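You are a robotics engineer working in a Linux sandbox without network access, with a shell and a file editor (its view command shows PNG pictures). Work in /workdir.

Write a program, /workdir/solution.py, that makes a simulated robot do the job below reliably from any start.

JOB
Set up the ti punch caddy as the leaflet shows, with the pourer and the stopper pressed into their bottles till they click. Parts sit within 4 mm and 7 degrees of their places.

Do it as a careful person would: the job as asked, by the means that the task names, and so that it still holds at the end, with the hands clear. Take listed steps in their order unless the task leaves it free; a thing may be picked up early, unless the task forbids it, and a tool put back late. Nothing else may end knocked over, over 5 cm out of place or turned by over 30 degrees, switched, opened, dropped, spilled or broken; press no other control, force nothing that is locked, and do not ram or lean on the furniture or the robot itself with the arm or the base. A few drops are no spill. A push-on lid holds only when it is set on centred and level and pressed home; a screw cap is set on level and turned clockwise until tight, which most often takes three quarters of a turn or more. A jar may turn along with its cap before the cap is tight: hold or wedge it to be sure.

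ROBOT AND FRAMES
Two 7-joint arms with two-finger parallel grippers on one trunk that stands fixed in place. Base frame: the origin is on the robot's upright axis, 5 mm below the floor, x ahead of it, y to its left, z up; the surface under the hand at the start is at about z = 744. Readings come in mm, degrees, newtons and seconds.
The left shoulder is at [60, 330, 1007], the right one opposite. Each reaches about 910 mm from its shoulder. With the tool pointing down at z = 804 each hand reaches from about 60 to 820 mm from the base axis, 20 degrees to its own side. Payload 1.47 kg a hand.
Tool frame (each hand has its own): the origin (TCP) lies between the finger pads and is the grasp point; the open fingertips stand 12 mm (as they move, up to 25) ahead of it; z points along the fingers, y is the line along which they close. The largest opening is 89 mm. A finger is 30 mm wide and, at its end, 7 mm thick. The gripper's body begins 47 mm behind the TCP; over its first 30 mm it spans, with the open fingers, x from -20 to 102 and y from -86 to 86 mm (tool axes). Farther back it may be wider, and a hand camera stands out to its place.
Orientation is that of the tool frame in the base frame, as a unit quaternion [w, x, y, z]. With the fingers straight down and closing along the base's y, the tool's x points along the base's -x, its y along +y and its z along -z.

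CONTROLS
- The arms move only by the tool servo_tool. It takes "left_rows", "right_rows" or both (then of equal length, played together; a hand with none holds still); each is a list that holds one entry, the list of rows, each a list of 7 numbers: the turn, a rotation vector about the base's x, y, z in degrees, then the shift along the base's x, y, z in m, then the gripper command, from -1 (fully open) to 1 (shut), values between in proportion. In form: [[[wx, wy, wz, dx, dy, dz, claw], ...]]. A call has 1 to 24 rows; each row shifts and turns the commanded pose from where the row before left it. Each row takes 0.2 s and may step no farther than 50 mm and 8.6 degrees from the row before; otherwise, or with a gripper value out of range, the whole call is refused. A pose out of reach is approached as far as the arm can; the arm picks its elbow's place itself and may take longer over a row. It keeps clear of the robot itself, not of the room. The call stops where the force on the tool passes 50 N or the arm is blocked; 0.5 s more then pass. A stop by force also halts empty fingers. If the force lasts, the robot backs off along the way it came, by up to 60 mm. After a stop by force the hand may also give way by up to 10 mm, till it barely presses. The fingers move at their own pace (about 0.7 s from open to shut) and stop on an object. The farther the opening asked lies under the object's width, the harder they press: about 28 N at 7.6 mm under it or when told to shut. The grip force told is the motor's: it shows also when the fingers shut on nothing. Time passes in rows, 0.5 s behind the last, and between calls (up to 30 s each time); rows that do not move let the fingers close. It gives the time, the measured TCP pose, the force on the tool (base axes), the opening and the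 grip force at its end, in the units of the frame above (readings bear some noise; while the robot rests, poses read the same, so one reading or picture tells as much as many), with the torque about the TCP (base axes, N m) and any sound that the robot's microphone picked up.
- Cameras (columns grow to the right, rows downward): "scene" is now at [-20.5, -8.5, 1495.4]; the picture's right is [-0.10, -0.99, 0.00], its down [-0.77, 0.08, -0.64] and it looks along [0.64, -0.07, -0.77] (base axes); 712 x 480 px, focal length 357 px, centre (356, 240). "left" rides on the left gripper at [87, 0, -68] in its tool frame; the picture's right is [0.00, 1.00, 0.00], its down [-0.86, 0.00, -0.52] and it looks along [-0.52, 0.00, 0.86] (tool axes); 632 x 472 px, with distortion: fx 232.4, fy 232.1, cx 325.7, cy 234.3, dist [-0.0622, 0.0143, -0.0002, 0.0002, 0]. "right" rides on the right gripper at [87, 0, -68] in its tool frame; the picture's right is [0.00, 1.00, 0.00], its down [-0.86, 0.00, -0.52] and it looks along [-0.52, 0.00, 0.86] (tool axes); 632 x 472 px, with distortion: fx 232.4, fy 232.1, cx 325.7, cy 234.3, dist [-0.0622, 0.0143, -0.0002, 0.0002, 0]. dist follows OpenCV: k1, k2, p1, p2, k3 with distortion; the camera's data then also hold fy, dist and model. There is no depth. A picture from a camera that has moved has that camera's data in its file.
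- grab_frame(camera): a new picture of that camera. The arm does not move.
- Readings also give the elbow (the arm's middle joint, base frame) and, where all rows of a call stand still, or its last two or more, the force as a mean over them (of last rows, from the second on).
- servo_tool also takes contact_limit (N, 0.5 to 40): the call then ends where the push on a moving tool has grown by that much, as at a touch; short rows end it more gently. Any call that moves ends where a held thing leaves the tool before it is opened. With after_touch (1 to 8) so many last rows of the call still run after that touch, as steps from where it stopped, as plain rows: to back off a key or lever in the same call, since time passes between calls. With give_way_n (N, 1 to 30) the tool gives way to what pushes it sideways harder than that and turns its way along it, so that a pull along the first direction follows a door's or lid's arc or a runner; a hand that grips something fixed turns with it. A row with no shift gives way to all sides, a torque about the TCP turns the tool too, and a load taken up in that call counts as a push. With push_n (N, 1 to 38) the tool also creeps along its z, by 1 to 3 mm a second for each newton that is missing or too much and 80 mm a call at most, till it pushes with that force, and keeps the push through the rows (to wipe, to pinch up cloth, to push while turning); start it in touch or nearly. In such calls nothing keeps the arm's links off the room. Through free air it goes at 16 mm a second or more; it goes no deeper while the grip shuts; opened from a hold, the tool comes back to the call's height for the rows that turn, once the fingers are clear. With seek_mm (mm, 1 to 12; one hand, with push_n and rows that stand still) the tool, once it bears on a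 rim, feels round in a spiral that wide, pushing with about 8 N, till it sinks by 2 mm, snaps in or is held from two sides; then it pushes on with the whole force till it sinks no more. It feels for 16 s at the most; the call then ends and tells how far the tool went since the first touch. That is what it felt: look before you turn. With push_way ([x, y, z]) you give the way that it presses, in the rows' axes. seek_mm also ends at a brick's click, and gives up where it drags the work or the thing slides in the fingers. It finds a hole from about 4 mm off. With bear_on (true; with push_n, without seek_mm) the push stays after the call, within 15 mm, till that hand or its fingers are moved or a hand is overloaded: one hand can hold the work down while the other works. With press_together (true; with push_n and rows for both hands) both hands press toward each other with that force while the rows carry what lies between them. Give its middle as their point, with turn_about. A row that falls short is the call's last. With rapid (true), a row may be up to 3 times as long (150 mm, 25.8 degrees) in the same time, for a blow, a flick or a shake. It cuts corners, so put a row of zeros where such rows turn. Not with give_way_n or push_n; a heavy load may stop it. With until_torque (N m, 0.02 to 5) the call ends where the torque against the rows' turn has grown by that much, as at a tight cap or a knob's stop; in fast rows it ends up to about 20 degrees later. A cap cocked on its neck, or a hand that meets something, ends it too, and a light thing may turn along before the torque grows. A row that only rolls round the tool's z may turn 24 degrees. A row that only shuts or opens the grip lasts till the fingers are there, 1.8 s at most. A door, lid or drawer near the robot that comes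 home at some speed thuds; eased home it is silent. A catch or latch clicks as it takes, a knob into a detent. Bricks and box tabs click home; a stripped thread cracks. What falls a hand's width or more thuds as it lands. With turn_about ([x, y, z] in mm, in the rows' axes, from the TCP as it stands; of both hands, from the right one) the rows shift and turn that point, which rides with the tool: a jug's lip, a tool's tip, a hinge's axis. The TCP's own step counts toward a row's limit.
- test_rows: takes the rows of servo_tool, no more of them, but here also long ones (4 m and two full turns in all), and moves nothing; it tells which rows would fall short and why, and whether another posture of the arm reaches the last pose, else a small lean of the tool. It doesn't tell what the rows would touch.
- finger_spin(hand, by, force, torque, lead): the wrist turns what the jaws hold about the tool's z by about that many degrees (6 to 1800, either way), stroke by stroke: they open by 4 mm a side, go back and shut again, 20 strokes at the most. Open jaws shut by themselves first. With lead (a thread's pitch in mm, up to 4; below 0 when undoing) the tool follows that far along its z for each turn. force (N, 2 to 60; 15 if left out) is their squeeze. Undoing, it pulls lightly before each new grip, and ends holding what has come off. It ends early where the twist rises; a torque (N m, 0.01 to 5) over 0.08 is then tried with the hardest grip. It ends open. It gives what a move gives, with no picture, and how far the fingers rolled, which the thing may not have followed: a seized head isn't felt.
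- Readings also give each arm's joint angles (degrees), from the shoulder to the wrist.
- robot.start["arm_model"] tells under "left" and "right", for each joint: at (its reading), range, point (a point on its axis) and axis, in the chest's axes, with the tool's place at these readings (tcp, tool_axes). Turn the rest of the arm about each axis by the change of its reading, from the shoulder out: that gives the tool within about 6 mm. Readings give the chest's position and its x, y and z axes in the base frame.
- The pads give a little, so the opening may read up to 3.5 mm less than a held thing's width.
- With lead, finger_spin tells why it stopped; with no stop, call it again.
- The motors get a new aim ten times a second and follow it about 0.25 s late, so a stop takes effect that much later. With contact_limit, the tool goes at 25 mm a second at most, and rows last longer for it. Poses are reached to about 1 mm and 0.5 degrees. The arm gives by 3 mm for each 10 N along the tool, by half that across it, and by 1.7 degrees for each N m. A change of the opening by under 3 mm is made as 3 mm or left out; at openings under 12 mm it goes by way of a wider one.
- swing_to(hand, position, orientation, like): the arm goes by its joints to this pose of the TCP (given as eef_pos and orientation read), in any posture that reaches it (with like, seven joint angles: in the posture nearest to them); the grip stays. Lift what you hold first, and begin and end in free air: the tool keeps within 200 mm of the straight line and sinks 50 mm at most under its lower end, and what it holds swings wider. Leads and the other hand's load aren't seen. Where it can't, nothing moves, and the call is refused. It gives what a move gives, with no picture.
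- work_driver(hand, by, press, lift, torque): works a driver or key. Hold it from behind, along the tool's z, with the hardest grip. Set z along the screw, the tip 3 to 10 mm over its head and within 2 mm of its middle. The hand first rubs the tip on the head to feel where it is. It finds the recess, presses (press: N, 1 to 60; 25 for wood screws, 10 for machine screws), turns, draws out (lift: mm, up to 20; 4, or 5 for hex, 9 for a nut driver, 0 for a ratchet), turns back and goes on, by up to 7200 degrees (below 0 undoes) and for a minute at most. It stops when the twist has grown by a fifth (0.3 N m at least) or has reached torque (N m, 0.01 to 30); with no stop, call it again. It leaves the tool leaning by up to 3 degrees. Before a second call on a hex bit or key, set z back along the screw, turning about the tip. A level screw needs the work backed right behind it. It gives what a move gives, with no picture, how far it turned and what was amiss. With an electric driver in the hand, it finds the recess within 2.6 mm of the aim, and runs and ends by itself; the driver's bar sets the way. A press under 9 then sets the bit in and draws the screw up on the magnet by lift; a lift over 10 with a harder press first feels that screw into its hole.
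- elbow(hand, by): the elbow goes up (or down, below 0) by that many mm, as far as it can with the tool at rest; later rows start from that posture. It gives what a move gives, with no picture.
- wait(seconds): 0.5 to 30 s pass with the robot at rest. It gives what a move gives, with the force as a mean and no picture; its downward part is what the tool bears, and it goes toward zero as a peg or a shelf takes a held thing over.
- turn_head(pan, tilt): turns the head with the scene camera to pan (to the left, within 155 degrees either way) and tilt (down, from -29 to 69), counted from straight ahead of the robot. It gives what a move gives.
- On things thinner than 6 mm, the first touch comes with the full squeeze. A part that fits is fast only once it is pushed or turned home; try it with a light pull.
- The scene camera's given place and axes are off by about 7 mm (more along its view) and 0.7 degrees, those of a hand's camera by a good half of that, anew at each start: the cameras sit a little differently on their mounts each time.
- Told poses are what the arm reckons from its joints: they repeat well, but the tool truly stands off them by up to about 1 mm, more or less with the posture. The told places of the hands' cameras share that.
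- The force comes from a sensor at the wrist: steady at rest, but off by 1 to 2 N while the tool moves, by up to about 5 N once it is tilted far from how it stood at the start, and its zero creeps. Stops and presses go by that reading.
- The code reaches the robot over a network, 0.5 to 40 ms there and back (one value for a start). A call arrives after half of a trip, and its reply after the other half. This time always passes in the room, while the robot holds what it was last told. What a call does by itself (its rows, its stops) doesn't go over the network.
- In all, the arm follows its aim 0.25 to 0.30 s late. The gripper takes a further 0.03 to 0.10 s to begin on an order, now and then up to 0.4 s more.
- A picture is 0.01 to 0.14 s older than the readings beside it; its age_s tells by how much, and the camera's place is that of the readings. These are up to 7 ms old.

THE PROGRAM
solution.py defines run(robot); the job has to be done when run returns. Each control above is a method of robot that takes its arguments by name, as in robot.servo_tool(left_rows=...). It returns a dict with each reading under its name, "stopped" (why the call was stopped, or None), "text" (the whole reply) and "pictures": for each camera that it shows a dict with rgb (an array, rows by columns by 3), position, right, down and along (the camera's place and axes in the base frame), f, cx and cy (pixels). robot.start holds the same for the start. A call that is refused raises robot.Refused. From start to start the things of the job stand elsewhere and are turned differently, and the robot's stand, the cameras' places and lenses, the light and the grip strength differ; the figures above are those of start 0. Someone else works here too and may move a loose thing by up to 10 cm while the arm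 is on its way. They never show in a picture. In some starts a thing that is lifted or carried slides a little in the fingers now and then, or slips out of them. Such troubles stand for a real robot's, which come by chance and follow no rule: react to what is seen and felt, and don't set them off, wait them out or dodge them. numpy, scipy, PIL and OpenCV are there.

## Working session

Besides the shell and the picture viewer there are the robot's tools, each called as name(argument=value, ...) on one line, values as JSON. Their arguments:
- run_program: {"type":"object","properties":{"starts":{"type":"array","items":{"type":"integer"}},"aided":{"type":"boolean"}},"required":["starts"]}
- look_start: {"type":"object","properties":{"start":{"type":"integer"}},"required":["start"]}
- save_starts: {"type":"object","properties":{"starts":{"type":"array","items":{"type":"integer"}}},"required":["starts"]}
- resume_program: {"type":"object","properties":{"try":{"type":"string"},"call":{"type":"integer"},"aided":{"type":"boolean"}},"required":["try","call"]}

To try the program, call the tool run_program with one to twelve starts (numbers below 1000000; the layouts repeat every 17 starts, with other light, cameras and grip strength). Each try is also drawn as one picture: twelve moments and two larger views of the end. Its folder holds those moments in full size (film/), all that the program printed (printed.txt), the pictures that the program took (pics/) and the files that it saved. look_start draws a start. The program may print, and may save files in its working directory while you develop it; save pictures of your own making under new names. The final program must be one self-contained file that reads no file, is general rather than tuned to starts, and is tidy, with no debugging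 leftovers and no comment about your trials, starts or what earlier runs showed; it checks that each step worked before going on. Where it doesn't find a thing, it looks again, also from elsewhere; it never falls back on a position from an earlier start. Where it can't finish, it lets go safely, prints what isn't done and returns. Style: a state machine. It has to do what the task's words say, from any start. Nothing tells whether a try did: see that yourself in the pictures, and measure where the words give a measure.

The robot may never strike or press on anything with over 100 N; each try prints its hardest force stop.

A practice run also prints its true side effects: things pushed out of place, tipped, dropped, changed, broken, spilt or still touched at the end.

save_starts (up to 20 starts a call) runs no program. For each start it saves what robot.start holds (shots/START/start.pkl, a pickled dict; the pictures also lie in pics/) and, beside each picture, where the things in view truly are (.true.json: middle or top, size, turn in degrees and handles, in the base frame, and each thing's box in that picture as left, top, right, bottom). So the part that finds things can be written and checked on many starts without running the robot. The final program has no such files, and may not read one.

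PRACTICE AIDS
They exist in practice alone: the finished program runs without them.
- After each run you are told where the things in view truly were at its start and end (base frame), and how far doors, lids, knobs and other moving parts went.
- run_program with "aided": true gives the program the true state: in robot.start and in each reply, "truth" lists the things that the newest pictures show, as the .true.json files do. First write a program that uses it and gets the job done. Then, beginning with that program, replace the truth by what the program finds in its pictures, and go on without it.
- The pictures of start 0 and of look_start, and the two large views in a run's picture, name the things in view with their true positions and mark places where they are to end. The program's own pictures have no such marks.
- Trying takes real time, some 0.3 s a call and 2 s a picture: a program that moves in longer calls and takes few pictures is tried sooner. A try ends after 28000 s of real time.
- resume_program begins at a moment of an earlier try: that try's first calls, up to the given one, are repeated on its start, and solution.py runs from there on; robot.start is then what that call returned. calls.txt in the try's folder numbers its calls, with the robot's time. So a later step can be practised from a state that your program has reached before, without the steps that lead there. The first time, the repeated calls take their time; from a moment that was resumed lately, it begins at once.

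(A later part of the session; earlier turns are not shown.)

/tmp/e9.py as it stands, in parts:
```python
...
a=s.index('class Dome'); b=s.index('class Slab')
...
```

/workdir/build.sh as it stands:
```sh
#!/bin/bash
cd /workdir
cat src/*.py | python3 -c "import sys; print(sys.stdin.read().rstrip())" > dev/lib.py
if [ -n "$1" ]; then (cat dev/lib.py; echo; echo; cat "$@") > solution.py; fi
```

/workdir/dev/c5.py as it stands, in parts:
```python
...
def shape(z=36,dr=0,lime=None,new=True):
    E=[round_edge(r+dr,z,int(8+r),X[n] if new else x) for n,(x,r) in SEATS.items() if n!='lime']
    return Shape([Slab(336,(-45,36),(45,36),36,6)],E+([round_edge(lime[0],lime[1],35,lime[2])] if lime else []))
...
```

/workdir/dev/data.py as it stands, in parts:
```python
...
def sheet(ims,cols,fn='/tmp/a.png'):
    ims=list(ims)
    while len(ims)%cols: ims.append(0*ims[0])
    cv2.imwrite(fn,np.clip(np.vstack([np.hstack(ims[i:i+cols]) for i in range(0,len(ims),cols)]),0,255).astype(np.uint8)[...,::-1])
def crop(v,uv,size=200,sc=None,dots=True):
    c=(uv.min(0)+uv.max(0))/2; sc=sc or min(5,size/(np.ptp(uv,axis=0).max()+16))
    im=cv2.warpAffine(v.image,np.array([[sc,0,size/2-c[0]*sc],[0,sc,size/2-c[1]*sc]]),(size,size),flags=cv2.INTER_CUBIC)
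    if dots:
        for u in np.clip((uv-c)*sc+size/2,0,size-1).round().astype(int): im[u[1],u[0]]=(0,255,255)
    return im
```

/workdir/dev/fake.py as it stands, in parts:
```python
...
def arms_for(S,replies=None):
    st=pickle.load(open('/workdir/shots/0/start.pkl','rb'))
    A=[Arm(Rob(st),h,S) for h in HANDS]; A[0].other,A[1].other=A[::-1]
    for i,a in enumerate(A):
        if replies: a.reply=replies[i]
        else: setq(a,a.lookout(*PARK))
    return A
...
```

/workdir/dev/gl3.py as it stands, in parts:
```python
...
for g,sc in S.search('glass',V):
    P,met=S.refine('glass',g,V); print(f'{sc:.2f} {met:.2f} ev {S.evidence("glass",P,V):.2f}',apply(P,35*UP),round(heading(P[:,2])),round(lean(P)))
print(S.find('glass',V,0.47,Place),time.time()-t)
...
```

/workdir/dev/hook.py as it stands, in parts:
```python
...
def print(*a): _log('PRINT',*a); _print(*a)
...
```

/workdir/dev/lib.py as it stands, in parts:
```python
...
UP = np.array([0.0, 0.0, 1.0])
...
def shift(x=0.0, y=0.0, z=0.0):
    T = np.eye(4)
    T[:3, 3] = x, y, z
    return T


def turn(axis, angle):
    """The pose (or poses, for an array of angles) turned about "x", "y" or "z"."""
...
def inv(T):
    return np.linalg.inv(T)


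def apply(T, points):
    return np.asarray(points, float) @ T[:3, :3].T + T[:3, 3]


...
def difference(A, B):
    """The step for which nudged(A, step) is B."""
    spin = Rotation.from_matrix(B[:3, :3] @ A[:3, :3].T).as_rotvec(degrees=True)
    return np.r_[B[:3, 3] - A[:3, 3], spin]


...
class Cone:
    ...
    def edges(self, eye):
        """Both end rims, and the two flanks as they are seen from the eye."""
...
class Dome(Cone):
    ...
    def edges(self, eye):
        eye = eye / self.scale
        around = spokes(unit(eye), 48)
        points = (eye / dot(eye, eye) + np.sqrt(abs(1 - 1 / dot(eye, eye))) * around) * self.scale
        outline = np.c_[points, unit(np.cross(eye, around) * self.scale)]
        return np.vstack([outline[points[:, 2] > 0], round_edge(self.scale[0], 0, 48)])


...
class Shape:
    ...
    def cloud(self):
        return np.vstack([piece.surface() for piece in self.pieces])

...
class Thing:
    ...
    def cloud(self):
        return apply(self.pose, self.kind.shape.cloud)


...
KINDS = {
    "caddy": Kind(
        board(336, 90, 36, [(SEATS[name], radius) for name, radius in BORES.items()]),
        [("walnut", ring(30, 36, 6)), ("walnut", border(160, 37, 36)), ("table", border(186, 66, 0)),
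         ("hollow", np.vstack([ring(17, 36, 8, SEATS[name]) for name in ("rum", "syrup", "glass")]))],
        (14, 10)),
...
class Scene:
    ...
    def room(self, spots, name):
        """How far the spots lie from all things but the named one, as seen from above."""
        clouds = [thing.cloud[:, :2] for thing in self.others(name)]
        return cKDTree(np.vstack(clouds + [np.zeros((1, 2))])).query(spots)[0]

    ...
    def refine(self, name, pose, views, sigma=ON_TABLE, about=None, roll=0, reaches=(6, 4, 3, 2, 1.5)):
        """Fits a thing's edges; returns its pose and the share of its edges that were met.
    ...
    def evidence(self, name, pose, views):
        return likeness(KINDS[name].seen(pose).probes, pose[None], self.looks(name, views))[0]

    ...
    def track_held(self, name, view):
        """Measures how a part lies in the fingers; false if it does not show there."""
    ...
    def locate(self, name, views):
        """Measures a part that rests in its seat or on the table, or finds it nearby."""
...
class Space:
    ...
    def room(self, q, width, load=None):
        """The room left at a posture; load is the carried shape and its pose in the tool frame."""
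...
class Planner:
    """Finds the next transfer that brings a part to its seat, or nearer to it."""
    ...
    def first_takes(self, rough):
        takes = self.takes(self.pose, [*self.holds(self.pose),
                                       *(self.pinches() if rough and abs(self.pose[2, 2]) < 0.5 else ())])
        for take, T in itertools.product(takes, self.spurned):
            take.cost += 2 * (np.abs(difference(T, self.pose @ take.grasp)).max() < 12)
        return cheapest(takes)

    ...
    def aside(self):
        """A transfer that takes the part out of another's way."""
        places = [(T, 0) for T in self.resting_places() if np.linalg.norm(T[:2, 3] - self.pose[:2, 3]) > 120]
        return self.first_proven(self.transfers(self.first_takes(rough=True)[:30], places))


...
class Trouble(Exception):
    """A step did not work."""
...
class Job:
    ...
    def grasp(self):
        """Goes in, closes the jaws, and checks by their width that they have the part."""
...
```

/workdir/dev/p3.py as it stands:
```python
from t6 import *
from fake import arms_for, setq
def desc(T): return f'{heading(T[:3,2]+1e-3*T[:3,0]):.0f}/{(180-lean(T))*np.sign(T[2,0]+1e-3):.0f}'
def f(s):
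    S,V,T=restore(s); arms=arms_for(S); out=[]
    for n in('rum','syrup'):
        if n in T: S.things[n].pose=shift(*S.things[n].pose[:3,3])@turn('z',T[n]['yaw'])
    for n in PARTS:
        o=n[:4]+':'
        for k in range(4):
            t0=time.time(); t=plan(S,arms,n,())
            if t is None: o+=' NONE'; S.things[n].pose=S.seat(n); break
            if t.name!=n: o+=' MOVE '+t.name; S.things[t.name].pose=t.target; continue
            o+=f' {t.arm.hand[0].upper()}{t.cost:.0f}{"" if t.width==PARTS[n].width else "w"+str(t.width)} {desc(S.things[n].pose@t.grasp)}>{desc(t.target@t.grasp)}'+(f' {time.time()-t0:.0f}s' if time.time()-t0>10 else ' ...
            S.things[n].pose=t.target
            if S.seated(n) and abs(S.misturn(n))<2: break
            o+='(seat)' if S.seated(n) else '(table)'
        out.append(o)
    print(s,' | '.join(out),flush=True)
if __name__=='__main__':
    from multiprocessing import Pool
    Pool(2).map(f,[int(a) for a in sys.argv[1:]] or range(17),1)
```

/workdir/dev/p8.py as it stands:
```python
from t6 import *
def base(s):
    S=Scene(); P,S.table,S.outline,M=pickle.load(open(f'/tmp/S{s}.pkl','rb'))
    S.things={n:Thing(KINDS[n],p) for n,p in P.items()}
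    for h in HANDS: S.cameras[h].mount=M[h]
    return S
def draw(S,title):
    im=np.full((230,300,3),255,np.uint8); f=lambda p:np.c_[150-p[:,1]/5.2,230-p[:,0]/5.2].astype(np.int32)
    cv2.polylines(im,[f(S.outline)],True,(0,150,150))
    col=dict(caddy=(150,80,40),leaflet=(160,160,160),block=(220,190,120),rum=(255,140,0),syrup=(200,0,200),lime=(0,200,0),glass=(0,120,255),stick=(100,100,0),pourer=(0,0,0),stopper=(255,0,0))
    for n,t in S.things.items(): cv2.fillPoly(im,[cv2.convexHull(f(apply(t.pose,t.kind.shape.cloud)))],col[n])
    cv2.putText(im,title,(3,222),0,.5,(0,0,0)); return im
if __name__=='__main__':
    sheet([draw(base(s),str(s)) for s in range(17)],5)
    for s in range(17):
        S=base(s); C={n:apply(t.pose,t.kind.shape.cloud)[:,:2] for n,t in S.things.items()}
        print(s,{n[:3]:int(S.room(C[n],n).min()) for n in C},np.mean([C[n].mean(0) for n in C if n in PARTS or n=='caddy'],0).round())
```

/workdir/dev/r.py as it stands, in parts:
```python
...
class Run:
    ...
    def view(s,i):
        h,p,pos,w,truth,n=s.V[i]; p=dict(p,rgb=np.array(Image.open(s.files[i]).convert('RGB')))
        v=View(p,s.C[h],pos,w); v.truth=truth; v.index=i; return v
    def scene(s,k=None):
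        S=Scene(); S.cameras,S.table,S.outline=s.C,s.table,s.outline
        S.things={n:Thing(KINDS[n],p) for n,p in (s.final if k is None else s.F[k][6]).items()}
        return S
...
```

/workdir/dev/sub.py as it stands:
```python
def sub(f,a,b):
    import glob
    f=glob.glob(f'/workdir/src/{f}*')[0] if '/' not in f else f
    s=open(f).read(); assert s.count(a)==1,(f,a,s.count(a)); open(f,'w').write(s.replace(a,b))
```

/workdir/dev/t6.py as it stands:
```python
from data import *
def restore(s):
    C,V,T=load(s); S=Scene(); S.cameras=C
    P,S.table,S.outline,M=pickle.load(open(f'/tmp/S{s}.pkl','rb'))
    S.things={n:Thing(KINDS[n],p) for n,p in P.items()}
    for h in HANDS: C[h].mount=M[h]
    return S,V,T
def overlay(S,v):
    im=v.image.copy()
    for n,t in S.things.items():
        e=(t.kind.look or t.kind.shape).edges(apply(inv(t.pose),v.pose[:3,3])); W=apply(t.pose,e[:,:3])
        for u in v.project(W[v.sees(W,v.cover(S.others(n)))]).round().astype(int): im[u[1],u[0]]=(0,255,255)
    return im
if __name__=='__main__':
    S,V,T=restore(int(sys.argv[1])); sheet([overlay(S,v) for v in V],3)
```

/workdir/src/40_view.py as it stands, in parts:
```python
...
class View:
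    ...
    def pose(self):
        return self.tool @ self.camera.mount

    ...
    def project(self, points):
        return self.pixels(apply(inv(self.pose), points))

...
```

View /tmp/a.png

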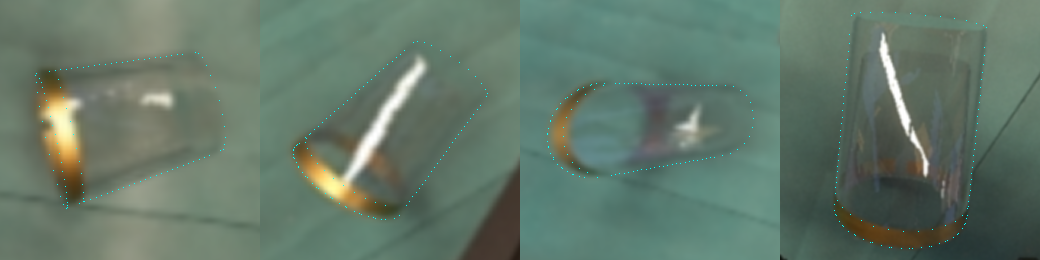

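```bash
cd /workdir/dev; cat > gl4.py <<'E'
from r import *
np.set_printoptions(precision=1,suppress=True,linewidth=200)
R=Run('517'); S=R.scene(129); P0=R.F[129][1]; out=[]
for vs in ([34],[33],[33,34],list(range(35,45))):
  for sig,roll in (((3,3,.3,0,0,5),0),((3,3,.3,0,0,5),10),((3,3,2,0,0,5),0),((3,3,2,3,3,5),10)):
    V=[R.view(i) for i in vs]; P,met=S.refine('pourer',P0,V,sig,roll=roll,reaches=(9,6,4,3,2,1.5)); print(vs[:2],sig,roll,f'{met:.2f}',difference(P0,P))
    if len(vs)==1 and roll:
        v=V[0]; e=KINDS['pourer'].shape.edges(apply(inv(P),v.pose[:3,3])); out.append(crop(v,v.project(apply(P,e[:,:3])),260))
sheet(out,4)
E
python3 gl4.py; cd ..; ./T 517 'plan pourer right cost 4.7' 16 0
```

```text
[34] (3, 3, 0.3, 0, 0, 5) 0 0.52 [ 0.  -0.   0.   0.  -0.  -0.6]
[34] (3, 3, 0.3, 0, 0, 5) 10 0.62 [-0.3  0.  -0.  11.1 -0.8 -2. ]
[34] (3, 3, 2, 0, 0, 5) 0 0.50 [-2.3 -0.2 -0.7  0.  -0.   0.1]
[34] (3, 3, 2, 3, 3, 5) 10 0.62 [-2.9 -0.1 -0.9 10.2 -1.9 -0.9]
[33] (3, 3, 0.3, 0, 0, 5) 0 0.59 [ 0. -0.  0.  0.  0. -0.]
[33] (3, 3, 0.3, 0, 0, 5) 10 0.71 [-0.5 -0.4 -0.2 25.9 -1.8 -1.8]
[33] (3, 3, 2, 0, 0, 5) 0 0.58 [ 0.1  0.  -0.3  0.   0.   0.1]
[33] (3, 3, 2, 3, 3, 5) 10 0.78 [-0.2 -0.3 -0.  25.   1.6 -2.4]
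[33, 34] (3, 3, 0.3, 0, 0, 5) 0 0.55 [ 0.  -0.   0.1  0.  -0.  -0.3]
[33, 34] (3, 3, 0.3, 0, 0, 5) 10 0.63 [-0.4 -0.2  0.  10.4 -0.7 -1.5]
[33, 34] (3, 3, 2, 0, 0, 5) 0 0.55 [ 0.  -0.   0.2  0.  -0.  -0.3]
[33, 34] (3, 3, 2, 3, 3, 5) 10 0.61 [-0.3 -0.1 -0.  11.4 -1.7 -1.6]
[35, 36] (3, 3, 0.3, 0, 0, 5) 0 0.84 [ 1.3  0.1 -0.4 -0.  -0.   2.9]
[35, 36] (3, 3, 0.3, 0, 0, 5) 10 0.82 [ 1.3  0.1 -0.4 -7.5  0.2  3.8]
[35, 36] (3, 3, 2, 0, 0, 5) 0 0.85 [ 1.3 -0.1 -1.8 -0.  -0.   2.8]
[35, 36] (3, 3, 2, 3, 3, 5) 10 0.82 [ 1.2 -0.1 -1.9 -5.8 -1.1  3.9]
[158 272s] servo r [ 0. -0. -8.] c3 p [553.5 -279.7 779.4] f [-1.8 -0.4 0.2] w 14.8 g 28 TOUCH
[158 272s] RELEASE pourer
[159 274s] servo r [0. 0. 0.] p [553.5 -279.7 779.4] f [-1.9 -0.5 -0.1] w 30.8 g 0 
[160 275s] servo r [-12.7 -0. 8. ] p [540.8 -279.3 787.6] f [-1.8 -0.3 -0.3] w 30.8 g 0 
[161 276s] servo r [-33.9 0.4 21.4] p [506.8 -278.9 808.7] f [-1.9 -0.1 -0.1] w 30.8 g 0 
[163 277s] fit 120 pourer [33] d [ 0.1 0.3 0. 0. 0. -3.2] met 0.57 ev 0.80 
[163 277s] fit 121 pourer [33] d [ 0.2 1.7 0. -0. 0. -0.6] met 0.48 ev 0.87 
[163 277s] fit 122 pourer [33] d [ 0.1 0. 0. 0. 0. -0.2] met 0.57 ev 0.80 
[163 277s] fit 123 pourer [33] d [ 0.2 0.1 0. -0. -0. -4.1] met 0.45 ev 0.87 
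[163 277s] fit 124 pourer [33] d [ 0.1 1.1 0. -0. 0. -3.2] met 0.53 ev 0.81 
[163 277s] fit 125 pourer [33] d [ 0.2 -0.2 0. -0. -0. -1.1] met 0.45 ev 0.87 
[163 277s] fit 126 pourer [33] d [ 0.1 0.3 0. 0. 0. -3.2] met 0.57 ev 0.80 
[163 277s] fit 127 pourer [33] d [ 0.5 -0.8 0. -0. 0. 3.3] met 0.48 ev 0.87 
[163 277s] fit 128 pourer [33] d [-1.4 1.3 0. -0. -0. -1.4] met 0.42 ev 0.88 
[163 277s] find pourer False {'nearby': True 'rival': np.float64(0.7236040609137057)}
[163 277s] PLAN pourer
[163 277s] plan pourer right cost 4.7 w 25.6 177/-30 > 82/60 [ 575.3 -279.9 756.8] [712.2 178. 927.8]
```

View /tmp/a.png

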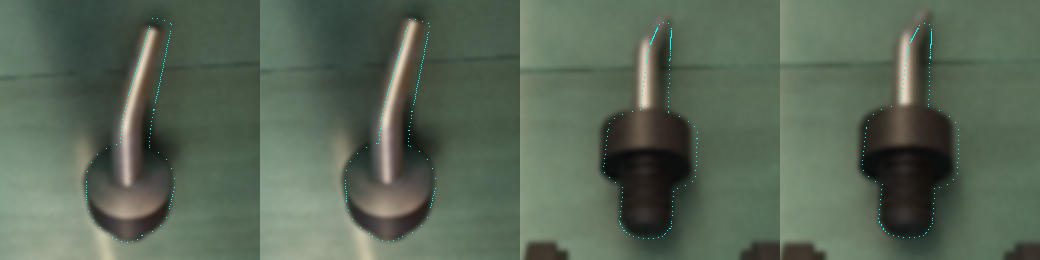

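```bash
cd /workdir && PYTHONPATH=dev python3 - <<'E'
from sub import sub
sub('80','''        self.spurned = []               # tool poses at which a grasp has failed
''','''        self.spurned = []               # tool poses at which a grasp has led to trouble
        self.missed = np.zeros(3)       # where a part last failed to show before the hand
''')
sub('80','''        """Brings the hand before the part and sees whether that is still as planned."""
''','''        """Brings the hand before the part and sees whether that is still there; in doubt, a survey decides."""
''')
sub('80','''        if not (self.scene.evidence(transfer.name, planned, [view]) > 0.45 if transfer.blind
                else self.scene.locate(transfer.name, [view])):
            raise Trouble(f"the {transfer.name} is no longer there")
''','''        there = (self.scene.evidence(transfer.name, planned, [view]) > 0.45 if transfer.blind
                 else self.scene.locate(transfer.name, [view]))
        if not there and np.linalg.norm(planned[:3, 3] - self.missed) > 8:
            self.missed = planned[:3, 3]
            raise Trouble(f"the {transfer.name} does not show where it was")
''')
sub('80','''        self.spurned.append(take)
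''','')
sub('80','''        self.spurned.pop()
''','')
sub('80','''        """Measures how the part lies in the fingers."""
''','''        """Measures how the part lies in the fingers; if that keeps failing, the grip's readings must do."""
''')
sub('80','''        if not (self.transfer.blind or self.scene.track_held(name, view)):
''','''        if not (self.transfer.blind or self.scene.track_held(name, view) or self.failed > 1):
''')
sub('80','''            self.placed.pop(name, None)
        if arm.gripping:
''','''            self.placed.pop(name, None)
        if self.transfer:
            self.spurned.append(self.transfer.source @ self.transfer.grasp)
        if arm.gripping:
''')
E
./build.sh dev/hook.py; cat dev/p10.py; cat dev/fake.py; ./L 519 . 99999 | grep -E '  ?plan |PRINT'
```

```text
from p9 import *
from collections import Counter
i=int(sys.argv[1]); n=sys.argv[2]; S=synth(i)
arms=play(S,upto=n) if len(sys.argv)>3 else arms_for(S)
P=Planner(S,arms,n); print(P.pose[:3,3],apply(P.pose,150*UP),S.table,heading(P.pose[:,2]),S.things['caddy'].pose[:3,3])
G=[*P.holds(P.pose),*(P.pinches() if abs(P.pose[2,2])<.5 else())]; C=Counter(); rows=[]
for cost,g,w in G:
    T=P.pose@g
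    for a in arms:
        sp=P.spaces[a]; d=np.linalg.norm(backed(T,247)[:3,3]-a.kinematics.shoulder)
        if d>730: C['far']+=1; continue
        Q,aw=a.kinematics.postures(T)
        if not len(Q): C['noik']+=1; continue
        h=clearance(T,gripper(w+PLAY),sp.cloud,sp.table)-HAND_MARGINS; ht=clearance(T,gripper(w+PLAY),sp.cloud[:1],sp.table)-HAND_MARGINS
        rows.append((round(h.min(),1),h.argmin(),round(ht.min(),1),a.hand,round(d),round(max(sp.arm_room(Q[k]) for k in np.argsort(aw)[:40:8])),desc(T),round(np.degrees(np.arcsin(T[2,1]))),g[:3,3].round()))
print(C,len(rows))
for r in sorted(rows,key=lambda r:-r[0])[:8]: print(*r)
t=P.first_takes(True); print(len(t)); a=P.aside(); print(a and a.target[:3,3])
from r import *
import lib
np.set_printoptions(precision=1,suppress=True,linewidth=200)
class Rob:
    Refused=RuntimeError
    def __init__(s,st): s.start=st
def arms_for(S,replies=None):
    st=pickle.load(open('/workdir/shots/0/start.pkl','rb'))
    A=[Arm(Rob(st),h,S) for h in HANDS]; A[0].other,A[1].other=A[::-1]
    for i,a in enumerate(A):
        if replies: a.reply=replies[i]
        else: setq(a,a.lookout(*PARK))
    return A
def setq(a,q,w=None):
    T=a.kinematics.tool(q); a.reply=dict(a.reply); h=a.hand
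    a.reply[h+'_joint angles']=q; a.reply[h+'_eef_pos']=T[:3,3]; a.reply[h+'_orientation']=np.roll(Rotation.from_matrix(T[:3,:3]).as_quat(),1)
    if w is not None: a.reply[h+'_gripper_width']=w
[34 40s] plan rum right cost 0.3 w 24.6 -15/30 > 45/30 [ 817.4 -198.9 747.6] [576.4 5.1 761.7]
[65 111s] plan rum left cost 0.0 w 24.6 103/-0 > -35/0 [574.8 5. 761.8] [575.8 5.5 761.7]
[90 143s] plan pourer right cost 5.3 w 25.6 15/0 > 0/0 [ 695.4 -195.5 760.3] [ 705. -320. 760.3]
[115 182s] plan pourer right cost 3.4 w 25.6 -0/45 > -50/-45 [ 705.1 -321.6 760.3] [574.9 4.9 931.9]
[164 242s] plan pourer right cost 0.1 w 25.6 -96/-1 > -18/0 [574.4 4.6 932.7] [574.1 4.9 931.8]
[213 310s] plan syrup left cost 0.1 w 22.2 -0/15 > -33/15 [745.2 210.6 747.6] [585.2 79. 765.7]
[239 341s] plan stopper right cost 3.9 w 23.6 78/0 > 105/0 [ 737.2 -182.1 759.5] [ 521.8 -106.8 759.5]
[264 384s] plan stopper left cost 0.4 w 23.6 -74/0 > -113/-90 [ 522. -105.7 759.4] [585.8 78.3 890.6]
[306 438s] plan lime left cost 0.2 w 51 180/-15 > -134/-15 [612.7 384.8 747.6] [593.9 147.1 780.8]
[342 484s] plan glass right cost 0.1 w 56 15/15 > 40/15 [ 617.8 -132.6 747.6] [603. 214.4 772.3]
[365 518s] PRINT plan: no way found to set the stick
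[411 576s] PRINT plan: no way found to set the stick
[455 633s] plan glass right cost 0.1 w 56 40/15 > 40/15 [603.1 216.2 771.6] [602.2 214.8 772.3]
[457 641s] PRINT Not done: the stick is not in its seat.
[457 641s] PRINT time 641 calls 457 pics 85 cpu 111
```

```bash
cd /workdir && python3 -c "
from PIL import Image
im=Image.open('runs/045_start519/film.png'); print(im.size); w,h=im.size; im.crop((0,int(h*0.55),w,h)).save('/tmp/a.png')"
```

```text
(1280, 1000)
```

View /tmp/a.png

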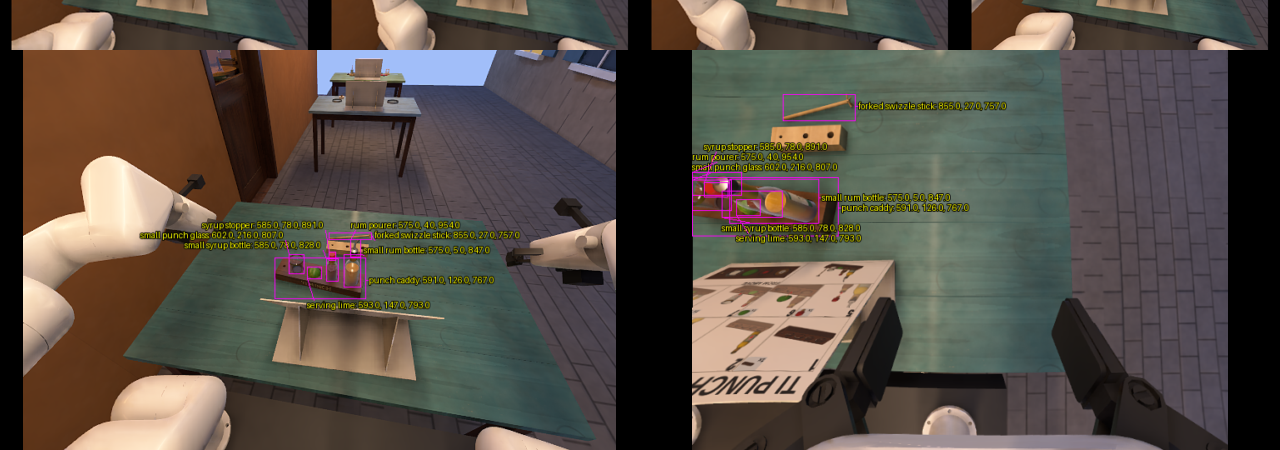

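```bash
cd /workdir/dev && cat p9.py; sed -e 's/^i=int(sys.argv\[1\]); n=sys.argv\[2\]; S=synth(i)/R=Run(sys.argv[1]); n=sys.argv[2]; S=R.scene(int(sys.argv[3]) if len(sys.argv)>3 else None)/' -e 's/^arms=play.*/arms=arms_for(S)/' p10.py > p11.py; python3 p11.py 519 stick; python3 p11.py 519 stick 14
```

```text
from p8 import *
from fake import arms_for, setq
from p3 import desc
from types import SimpleNamespace as NS
def synth(i):
    rg=np.random.default_rng(i); S=base(i%17)
    if rg.random()<.5:
        S.outline=(S.outline*(1,-1))[::-1]
        for n,t in S.things.items():
            h=heading(t.pose[:,0]); t.pose=t.pose.copy(); t.pose[1,3]*=-1
            if n not in PARTS: t.pose=spun(t.pose,180-2*h)
    mid=lambda n:apply(S.things[n].pose,KINDS[n].shape.cloud)[:,:2]
    cen={n:(mid(n).max(0)+mid(n).min(0))/2 for n in PARTS}; old={n:S.things.pop(n) for n in PARTS}
    spots=rg.permutation(list(cen.values())); xmax=spots[:,0].max()
    for n,spot in sorted(zip(PARTS,spots),key=lambda a:a[0]!='stick'):
        need=2 if rg.random()<.3 and n in('stick','pourer','stopper') else 20
        for k in range(999):
            p=spot+rg.normal(size=2)*(15+k/2)
            P=shift(*p,0)@turn('z',rg.uniform(0,360))@shift(*-cen[n],0)@old[n].pose
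            c=apply(P,KINDS[n].shape.cloud)[:,:2]
            if p[0]<=xmax and S.room(c,n).min()>need and S.inset(c).min()>30 and not S.ledge(c).any(): break
        S.things[n]=Thing(KINDS[n],P)
    return S
def play(S,upto=None,verbose=False):
    arms=arms_for(S); out=[]; bad=False; moves=0
    for n in PARTS:
        if n==upto: return arms
        o=n[:4]+':'
        for k in range(6):
            t=(n=='rum' and not S.seated(n) and k<3 and fetching(S,arms,())) or next_transfer(S,arms,n,())
            if t is None:
                o+=' NONE'+(f'(turn {S.misturn(n):.0f})' if S.seated(n) else ''); bad=True; S.things[n].pose=S.seat(n); break
            moves+=1
            if t.name!=n: o+=' MOVE '+t.name; S.things[t.name].pose=t.target; continue
            o+=f' {t.arm.hand[0].upper()}{t.cost:.0f}'
            S.things[n].pose=t.target
            if S.seated(n) and abs(S.misturn(n))<2: break
            o+='s' if S.seated(n) else 't'
        else: o+=' LOOP'; bad=True
        try:
            V=[NS(pose=shift(z=200)@S.things[n].pose)]
            for k in range(SIGHTS[n][-1]):
                a,q=viewpoint(S,arms,arms[0],n,V); V.append(NS(pose=a.kinematics.tool(q)@S.cameras[a.hand].mount))
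            if PARTS[n].cap: pressing(S,arms,n)
        except Trouble as e: o+=f' [{e}]'; bad=True
        out.append(o)
    return bad,moves,' | '.join(out)
def f(i):
    t0=time.time(); bad,moves,o=play(synth(i))
    print('BAD' if bad else 'ok ',i,f'L{i%17} {moves} moves {time.time()-t0:.0f}s',o,flush=True)
if __name__=='__main__':
    from multiprocessing import Pool
    a=[int(x) for x in sys.argv[1:]]
    Pool(2).map(f,range(-a[0],a[1]) if a[0]<=0 else a,1)Traceback (most recent call last):
  File "/workdir/dev/p11.py", line 3, in <module>
    R=Run(sys.argv[1]); n=sys.argv[2]; S=R.scene(int(sys.argv[3]) if len(sys.argv)>3 else None)
      ^^^
NameError: name 'Run' is not defined. Did you mean: 'run'?
Traceback (most recent call last):
  File "/workdir/dev/p11.py", line 3, in <module>
    R=Run(sys.argv[1]); n=sys.argv[2]; S=R.scene(int(sys.argv[3]) if len(sys.argv)>3 else None)
      ^^^
NameError: name 'Run' is not defined. Did you mean: 'run'?
```

```bash
cd /workdir/dev && sed -i '1a from r import Run' p11.py; python3 p11.py 519 stick; python3 p11.py 519 stick 14; cat lay.py | head -30
```

```text
[838.7 122.6 751.8] [865.2 -24.8 760.7] 747.6260815275031 -79.7959752578999 [591.8 126.2 747.8]
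Counter({'far': 2759, 'noik': 120}) 115
-0.4 7 -0.1 left 701 -41 -36/39 -22 [-23. -10. 112.]
-0.9 1 -0.9 left 711 -28 -47/35 -16 [-24.  -7.  72.]
-2.4 1 -2.4 left 683 -21 -36/39 -22 [-23. -10.  72.]
-2.6 1 -2.6 left 711 -46 -18/30 -25 [-22. -10.  78.]
-2.7 1 -2.7 left 711 -35 -47/35 -16 [-23.  -6.  72.]
-2.7 0 -2.7 left 711 -30 -47/-35 16 [-23.  -6.  72.]
-3.6 1 -3.6 left 694 15 -47/35 -16 [-24.  -7.  27.]
-4.1 1 -4.1 left 711 -45 -18/30 -25 [-20.  -9.  78.]
0
None
import json,glob,collections
D=collections.defaultdict(lambda:collections.defaultdict(list))
for d in glob.glob('/workdir/shots/*'):
    s=int(d.split('/')[-1]); T={}
    for f in glob.glob(d+'/pics/*.true.json'):
        j=json.load(open(f)); j=j if isinstance(j,list) else j.get('things',j)
        for t in j: T[t['name']]=t
    c=T.get('punch caddy'); D[s%17][c and tuple(round(x) for x in c['centre'][:2])].append(s)
for k in sorted(D): print(k,{a:sorted(b) for a,b in D[k].items()})Traceback (most recent call last):
  File "/workdir/dev/p11.py", line 6, in <module>
    P=Planner(S,arms,n); print(P.pose[:3,3],apply(P.pose,150*UP),S.table,heading(P.pose[:,2]),S.things['caddy'].pose[:3,3])
  File "/workdir/dev/lib.py", line 1361, in __init__
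    self.pose, self.kind = scene.things[name].pose, KINDS[name]
                           ~~~~~~~~~~~~^^^^^^
KeyError: 'stick'
```

```bash
cd /workdir/dev && python3 lay.py; cat p8.py | head -40
```

```text
0 {(635, 257): [0, 340, 357, 391], (623, 356): [17, 374]}
1 {(746, 390): [1, 18, 35, 52, 86, 137, 154, 188, 205, 222, 239, 256, 273, 290], (575, 292): [69], (746, 391): [171]}
2 {(754, 233): [2, 342, 359, 376, 393]}
3 {(675, 57): [3, 343, 360, 377, 394]}
4 {(737, 133): [4, 344, 361, 395], (737, 132): [378]}
5 {(742, 46): [5, 345, 362, 379, 396]}
6 {(637, 8): [6, 23, 40, 346, 363, 380, 397]}
7 {(724, 57): [7, 364, 381, 398], (724, 56): [347]}
8 {(740, 158): [8, 348, 365, 382, 399]}
9 {(759, -75): [9, 383, 400], (759, -175): [349, 366]}
10 {(666, -6): [350, 367, 401], (722, -49): [10, 384]}
11 {(717, 96): [11, 351, 368, 385, 402]}
12 {(654, 172): [12, 352, 369, 386, 403]}
13 {(730, 247): [13, 353, 370, 387, 404]}
14 {(709, -40): [14, 354, 371, 388, 405]}
15 {(711, -196): [15, 355, 372, 389, 406]}
16 {(754, -265): [67, 84], (649, 314): [16, 33, 50, 101, 118, 152, 169]}
from t6 import *
def base(s):
    S=Scene(); P,S.table,S.outline,M=pickle.load(open(f'/tmp/S{s}.pkl','rb'))
    S.things={n:Thing(KINDS[n],p) for n,p in P.items()}
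    for h in HANDS: S.cameras[h].mount=M[h]
    return S
def draw(S,title):
    im=np.full((230,300,3),255,np.uint8); f=lambda p:np.c_[150-p[:,1]/5.2,230-p[:,0]/5.2].astype(np.int32)
    cv2.polylines(im,[f(S.outline)],True,(0,150,150))
    col=dict(caddy=(150,80,40),leaflet=(160,160,160),block=(220,190,120),rum=(255,140,0),syrup=(200,0,200),lime=(0,200,0),glass=(0,120,255),stick=(100,100,0),pourer=(0,0,0),stopper=(255,0,0))
    for n,t in S.things.items(): cv2.fillPoly(im,[cv2.convexHull(f(apply(t.pose,t.kind.shape.cloud)))],col[n])
    cv2.putText(im,title,(3,222),0,.5,(0,0,0)); return im
if __name__=='__main__':
    sheet([draw(base(s),str(s)) for s in range(17)],5)
    for s in range(17):
        S=base(s); C={n:apply(t.pose,t.kind.shape.cloud)[:,:2] for n,t in S.things.items()}
        print(s,{n[:3]:int(S.room(C[n],n).min()) for n in C},np.mean([C[n].mean(0) for n in C if n in PARTS or n=='caddy'],0).round())
```

```bash
cd /workdir/dev && python3 p11.py 519 stick 22; cat > p12.py <<'E'
from p8 import draw,sheet
from r import Run
import sys,cv2
sheet([cv2.resize(draw(Run(a.split(':')[0]).scene(int(a.split(':')[1])),a),None,fx=1.7,fy=1.7) for a in sys.argv[1:]],2)
E
python3 p12.py 519:22 036_start103:60
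```

```text
Traceback (most recent call last):
  File "/workdir/dev/p11.py", line 6, in <module>
    P=Planner(S,arms,n); print(P.pose[:3,3],apply(P.pose,150*UP),S.table,heading(P.pose[:,2]),S.things['caddy'].pose[:3,3])
  File "/workdir/dev/lib.py", line 1361, in __init__
    self.pose, self.kind = scene.things[name].pose, KINDS[name]
                           ~~~~~~~~~~~~^^^^^^
KeyError: 'stick'
```

View /tmp/a.png

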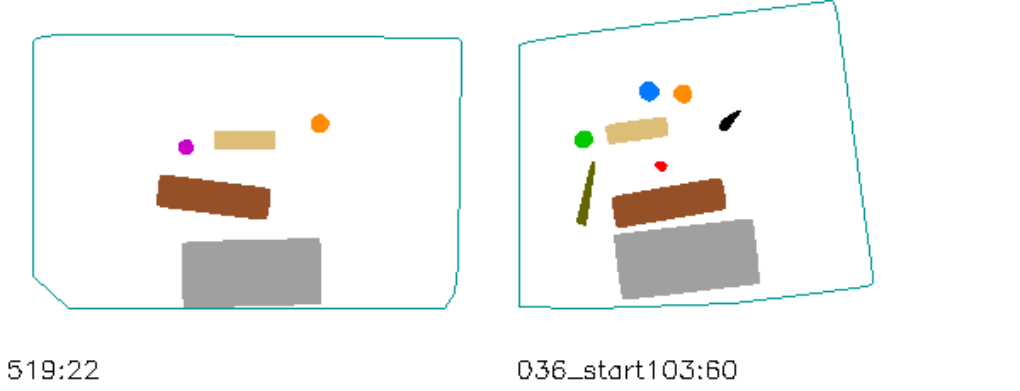

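```bash
cd /workdir && ./T 519 'GRASP rum' 2 0; cd dev; k=$(cd ..; ./T 519 'GRASP rum' 1 0 | grep -o 'fit [0-9]*' | cut -d' ' -f2); python3 p11.py 519 stick $k; cat > p13.py <<'E'
from p9 import *
from r import Run
R=Run('519'); S=R.scene(int(sys.argv[1])); arms=arms_for(S); P0=S.things['stick'].pose
for h in (25,70,162):
  for ang in (-60,-45,-30,20,30,45,60):
    piv=shift(*apply(P0,h*UP)); S.things['stick'].pose=piv@turn('z',ang)@inv(piv)@P0
    P=Planner(S,arms,'stick'); t=P.first_takes(True); a=t and P.aside()
    print(h,ang,round(S.room(S.things['stick'].cloud[:,:2],'stick').min()),len(t),a and (a.arm.hand,round(a.cost,1),desc(a.source@a.grasp),a.grasp[:3,3].round()))
E
python3 p13.py $k
```

```text
[39 77s] fit 37 rum [10] d [-0.4 -0.7 0. -0. 0. -0. ] met 0.41 ev 0.64 
[39 77s] find rum False {'nearby': True 'rival': np.float64(0.7562992125984253)}
[39 77s] GRASP rum
[838.7 122.6 751.8] [865.2 -24.8 760.7] 747.6260815275031 -79.7959752578999 [591.8 126.2 747.8]
Counter({'far': 2759, 'noik': 120}) 115
-0.4 7 -0.1 left 701 -41 -36/39 -22 [-23. -10. 112.]
-0.9 1 -0.9 left 711 -28 -47/35 -16 [-24.  -7.  72.]
-2.4 1 -2.4 left 683 -21 -36/39 -22 [-23. -10.  72.]
-2.6 1 -2.6 left 711 -46 -18/30 -25 [-22. -10.  78.]
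-2.7 1 -2.7 left 711 -35 -47/35 -16 [-23.  -6.  72.]
-2.7 0 -2.7 left 711 -30 -47/-35 16 [-23.  -6.  72.]
-3.6 1 -3.6 left 694 15 -47/35 -16 [-24.  -7.  27.]
-4.1 1 -4.1 left 711 -45 -18/30 -25 [-20.  -9.  78.]
0
NoneTraceback (most recent call last):
  File "/workdir/dev/p13.py", line 3, in <module>
    R=Run('519'); S=R.scene(int(sys.argv[1])); arms=arms_for(S); P0=S.things['stick'].pose
                                ~~~~~~~~^^^
IndexError: list index out of range
```

```bash
cd /workdir/dev; python3 p11.py 519 stick 37; python3 p13.py 37; cd ..; ./T 519 'GRASP rum' 7 0
```

```text
[838.8 122.4 751.8] [865.4 -25.  760.7] 747.6260815275031 -79.76815611138227 [592.  126.  747.7]
Counter({'far': 2759, 'noik': 120}) 115
-0.6 7 -0.1 left 702 -42 -36/39 -22 [-23. -10. 112.]
-0.9 1 -0.9 left 711 -29 -47/35 -16 [-24.  -7.  72.]
-2.4 1 -2.4 left 683 -21 -36/39 -22 [-23. -10.  72.]
-2.6 1 -2.6 left 711 -46 -18/30 -25 [-22. -10.  78.]
-2.7 1 -2.7 left 711 -42 -47/35 -16 [-23.  -6.  72.]
-2.7 0 -2.7 left 711 -36 -47/-35 16 [-23.  -6.  72.]
-3.6 1 -3.6 left 694 -5 -47/35 -16 [-24.  -7.  27.]
-4.1 1 -4.1 left 711 -46 -18/30 -25 [-20.  -9.  78.]
0
None
25 -60 0 0 []
25 -45 0 0 []
25 -30 0 0 []
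25 20 34 0 []
25 30 30 0 []
25 45 26 0 []
25 60 24 1 ('left', np.float64(5.6), '-20/30', array([-25.,  -0.,  26.]))
70 -60 1 0 []
70 -45 0 0 []
70 -30 2 0 []
70 20 19 0 []
70 30 9 0 []
70 45 1 0 []
70 60 1 0 []
162 -60 40 0 []
162 -45 44 0 []
162 -30 49 0 []
162 20 0 0 []
162 30 0 0 []
162 45 1 0 []
162 60 1 0 []
[35 72s] servo r [0. 0. 0.] p [420.1 -379.5 1110.0] f [-0.4 -0.6 0.0] w 40.3 g 0 
[36 75s] swing r 1.0 p [693.6 -238.4 1002.3] f [-0.8 -0.3 0.2] w 40.3 g 0 
[37 76s] swing r 1.0 p [785.6 -191.7 967.0] f [-0.6 0.1 0.0] w 40.3 g 0 
[39 77s] fit 35 rum [10] d [-1.4 -0.3 -0. -0. -0. 0. ] met 0.61 ev 0.57 
[39 77s] fit 36 rum [10] d [-1.4 -0.3 -0. -0. -0. 0. ] met 0.61 ev 0.57 
[39 77s] fit 37 rum [10] d [-0.4 -0.7 0. -0. 0. -0. ] met 0.41 ev 0.64 
[39 77s] find rum False {'nearby': True 'rival': np.float64(0.7562992125984253)}
[39 77s] GRASP rum
```

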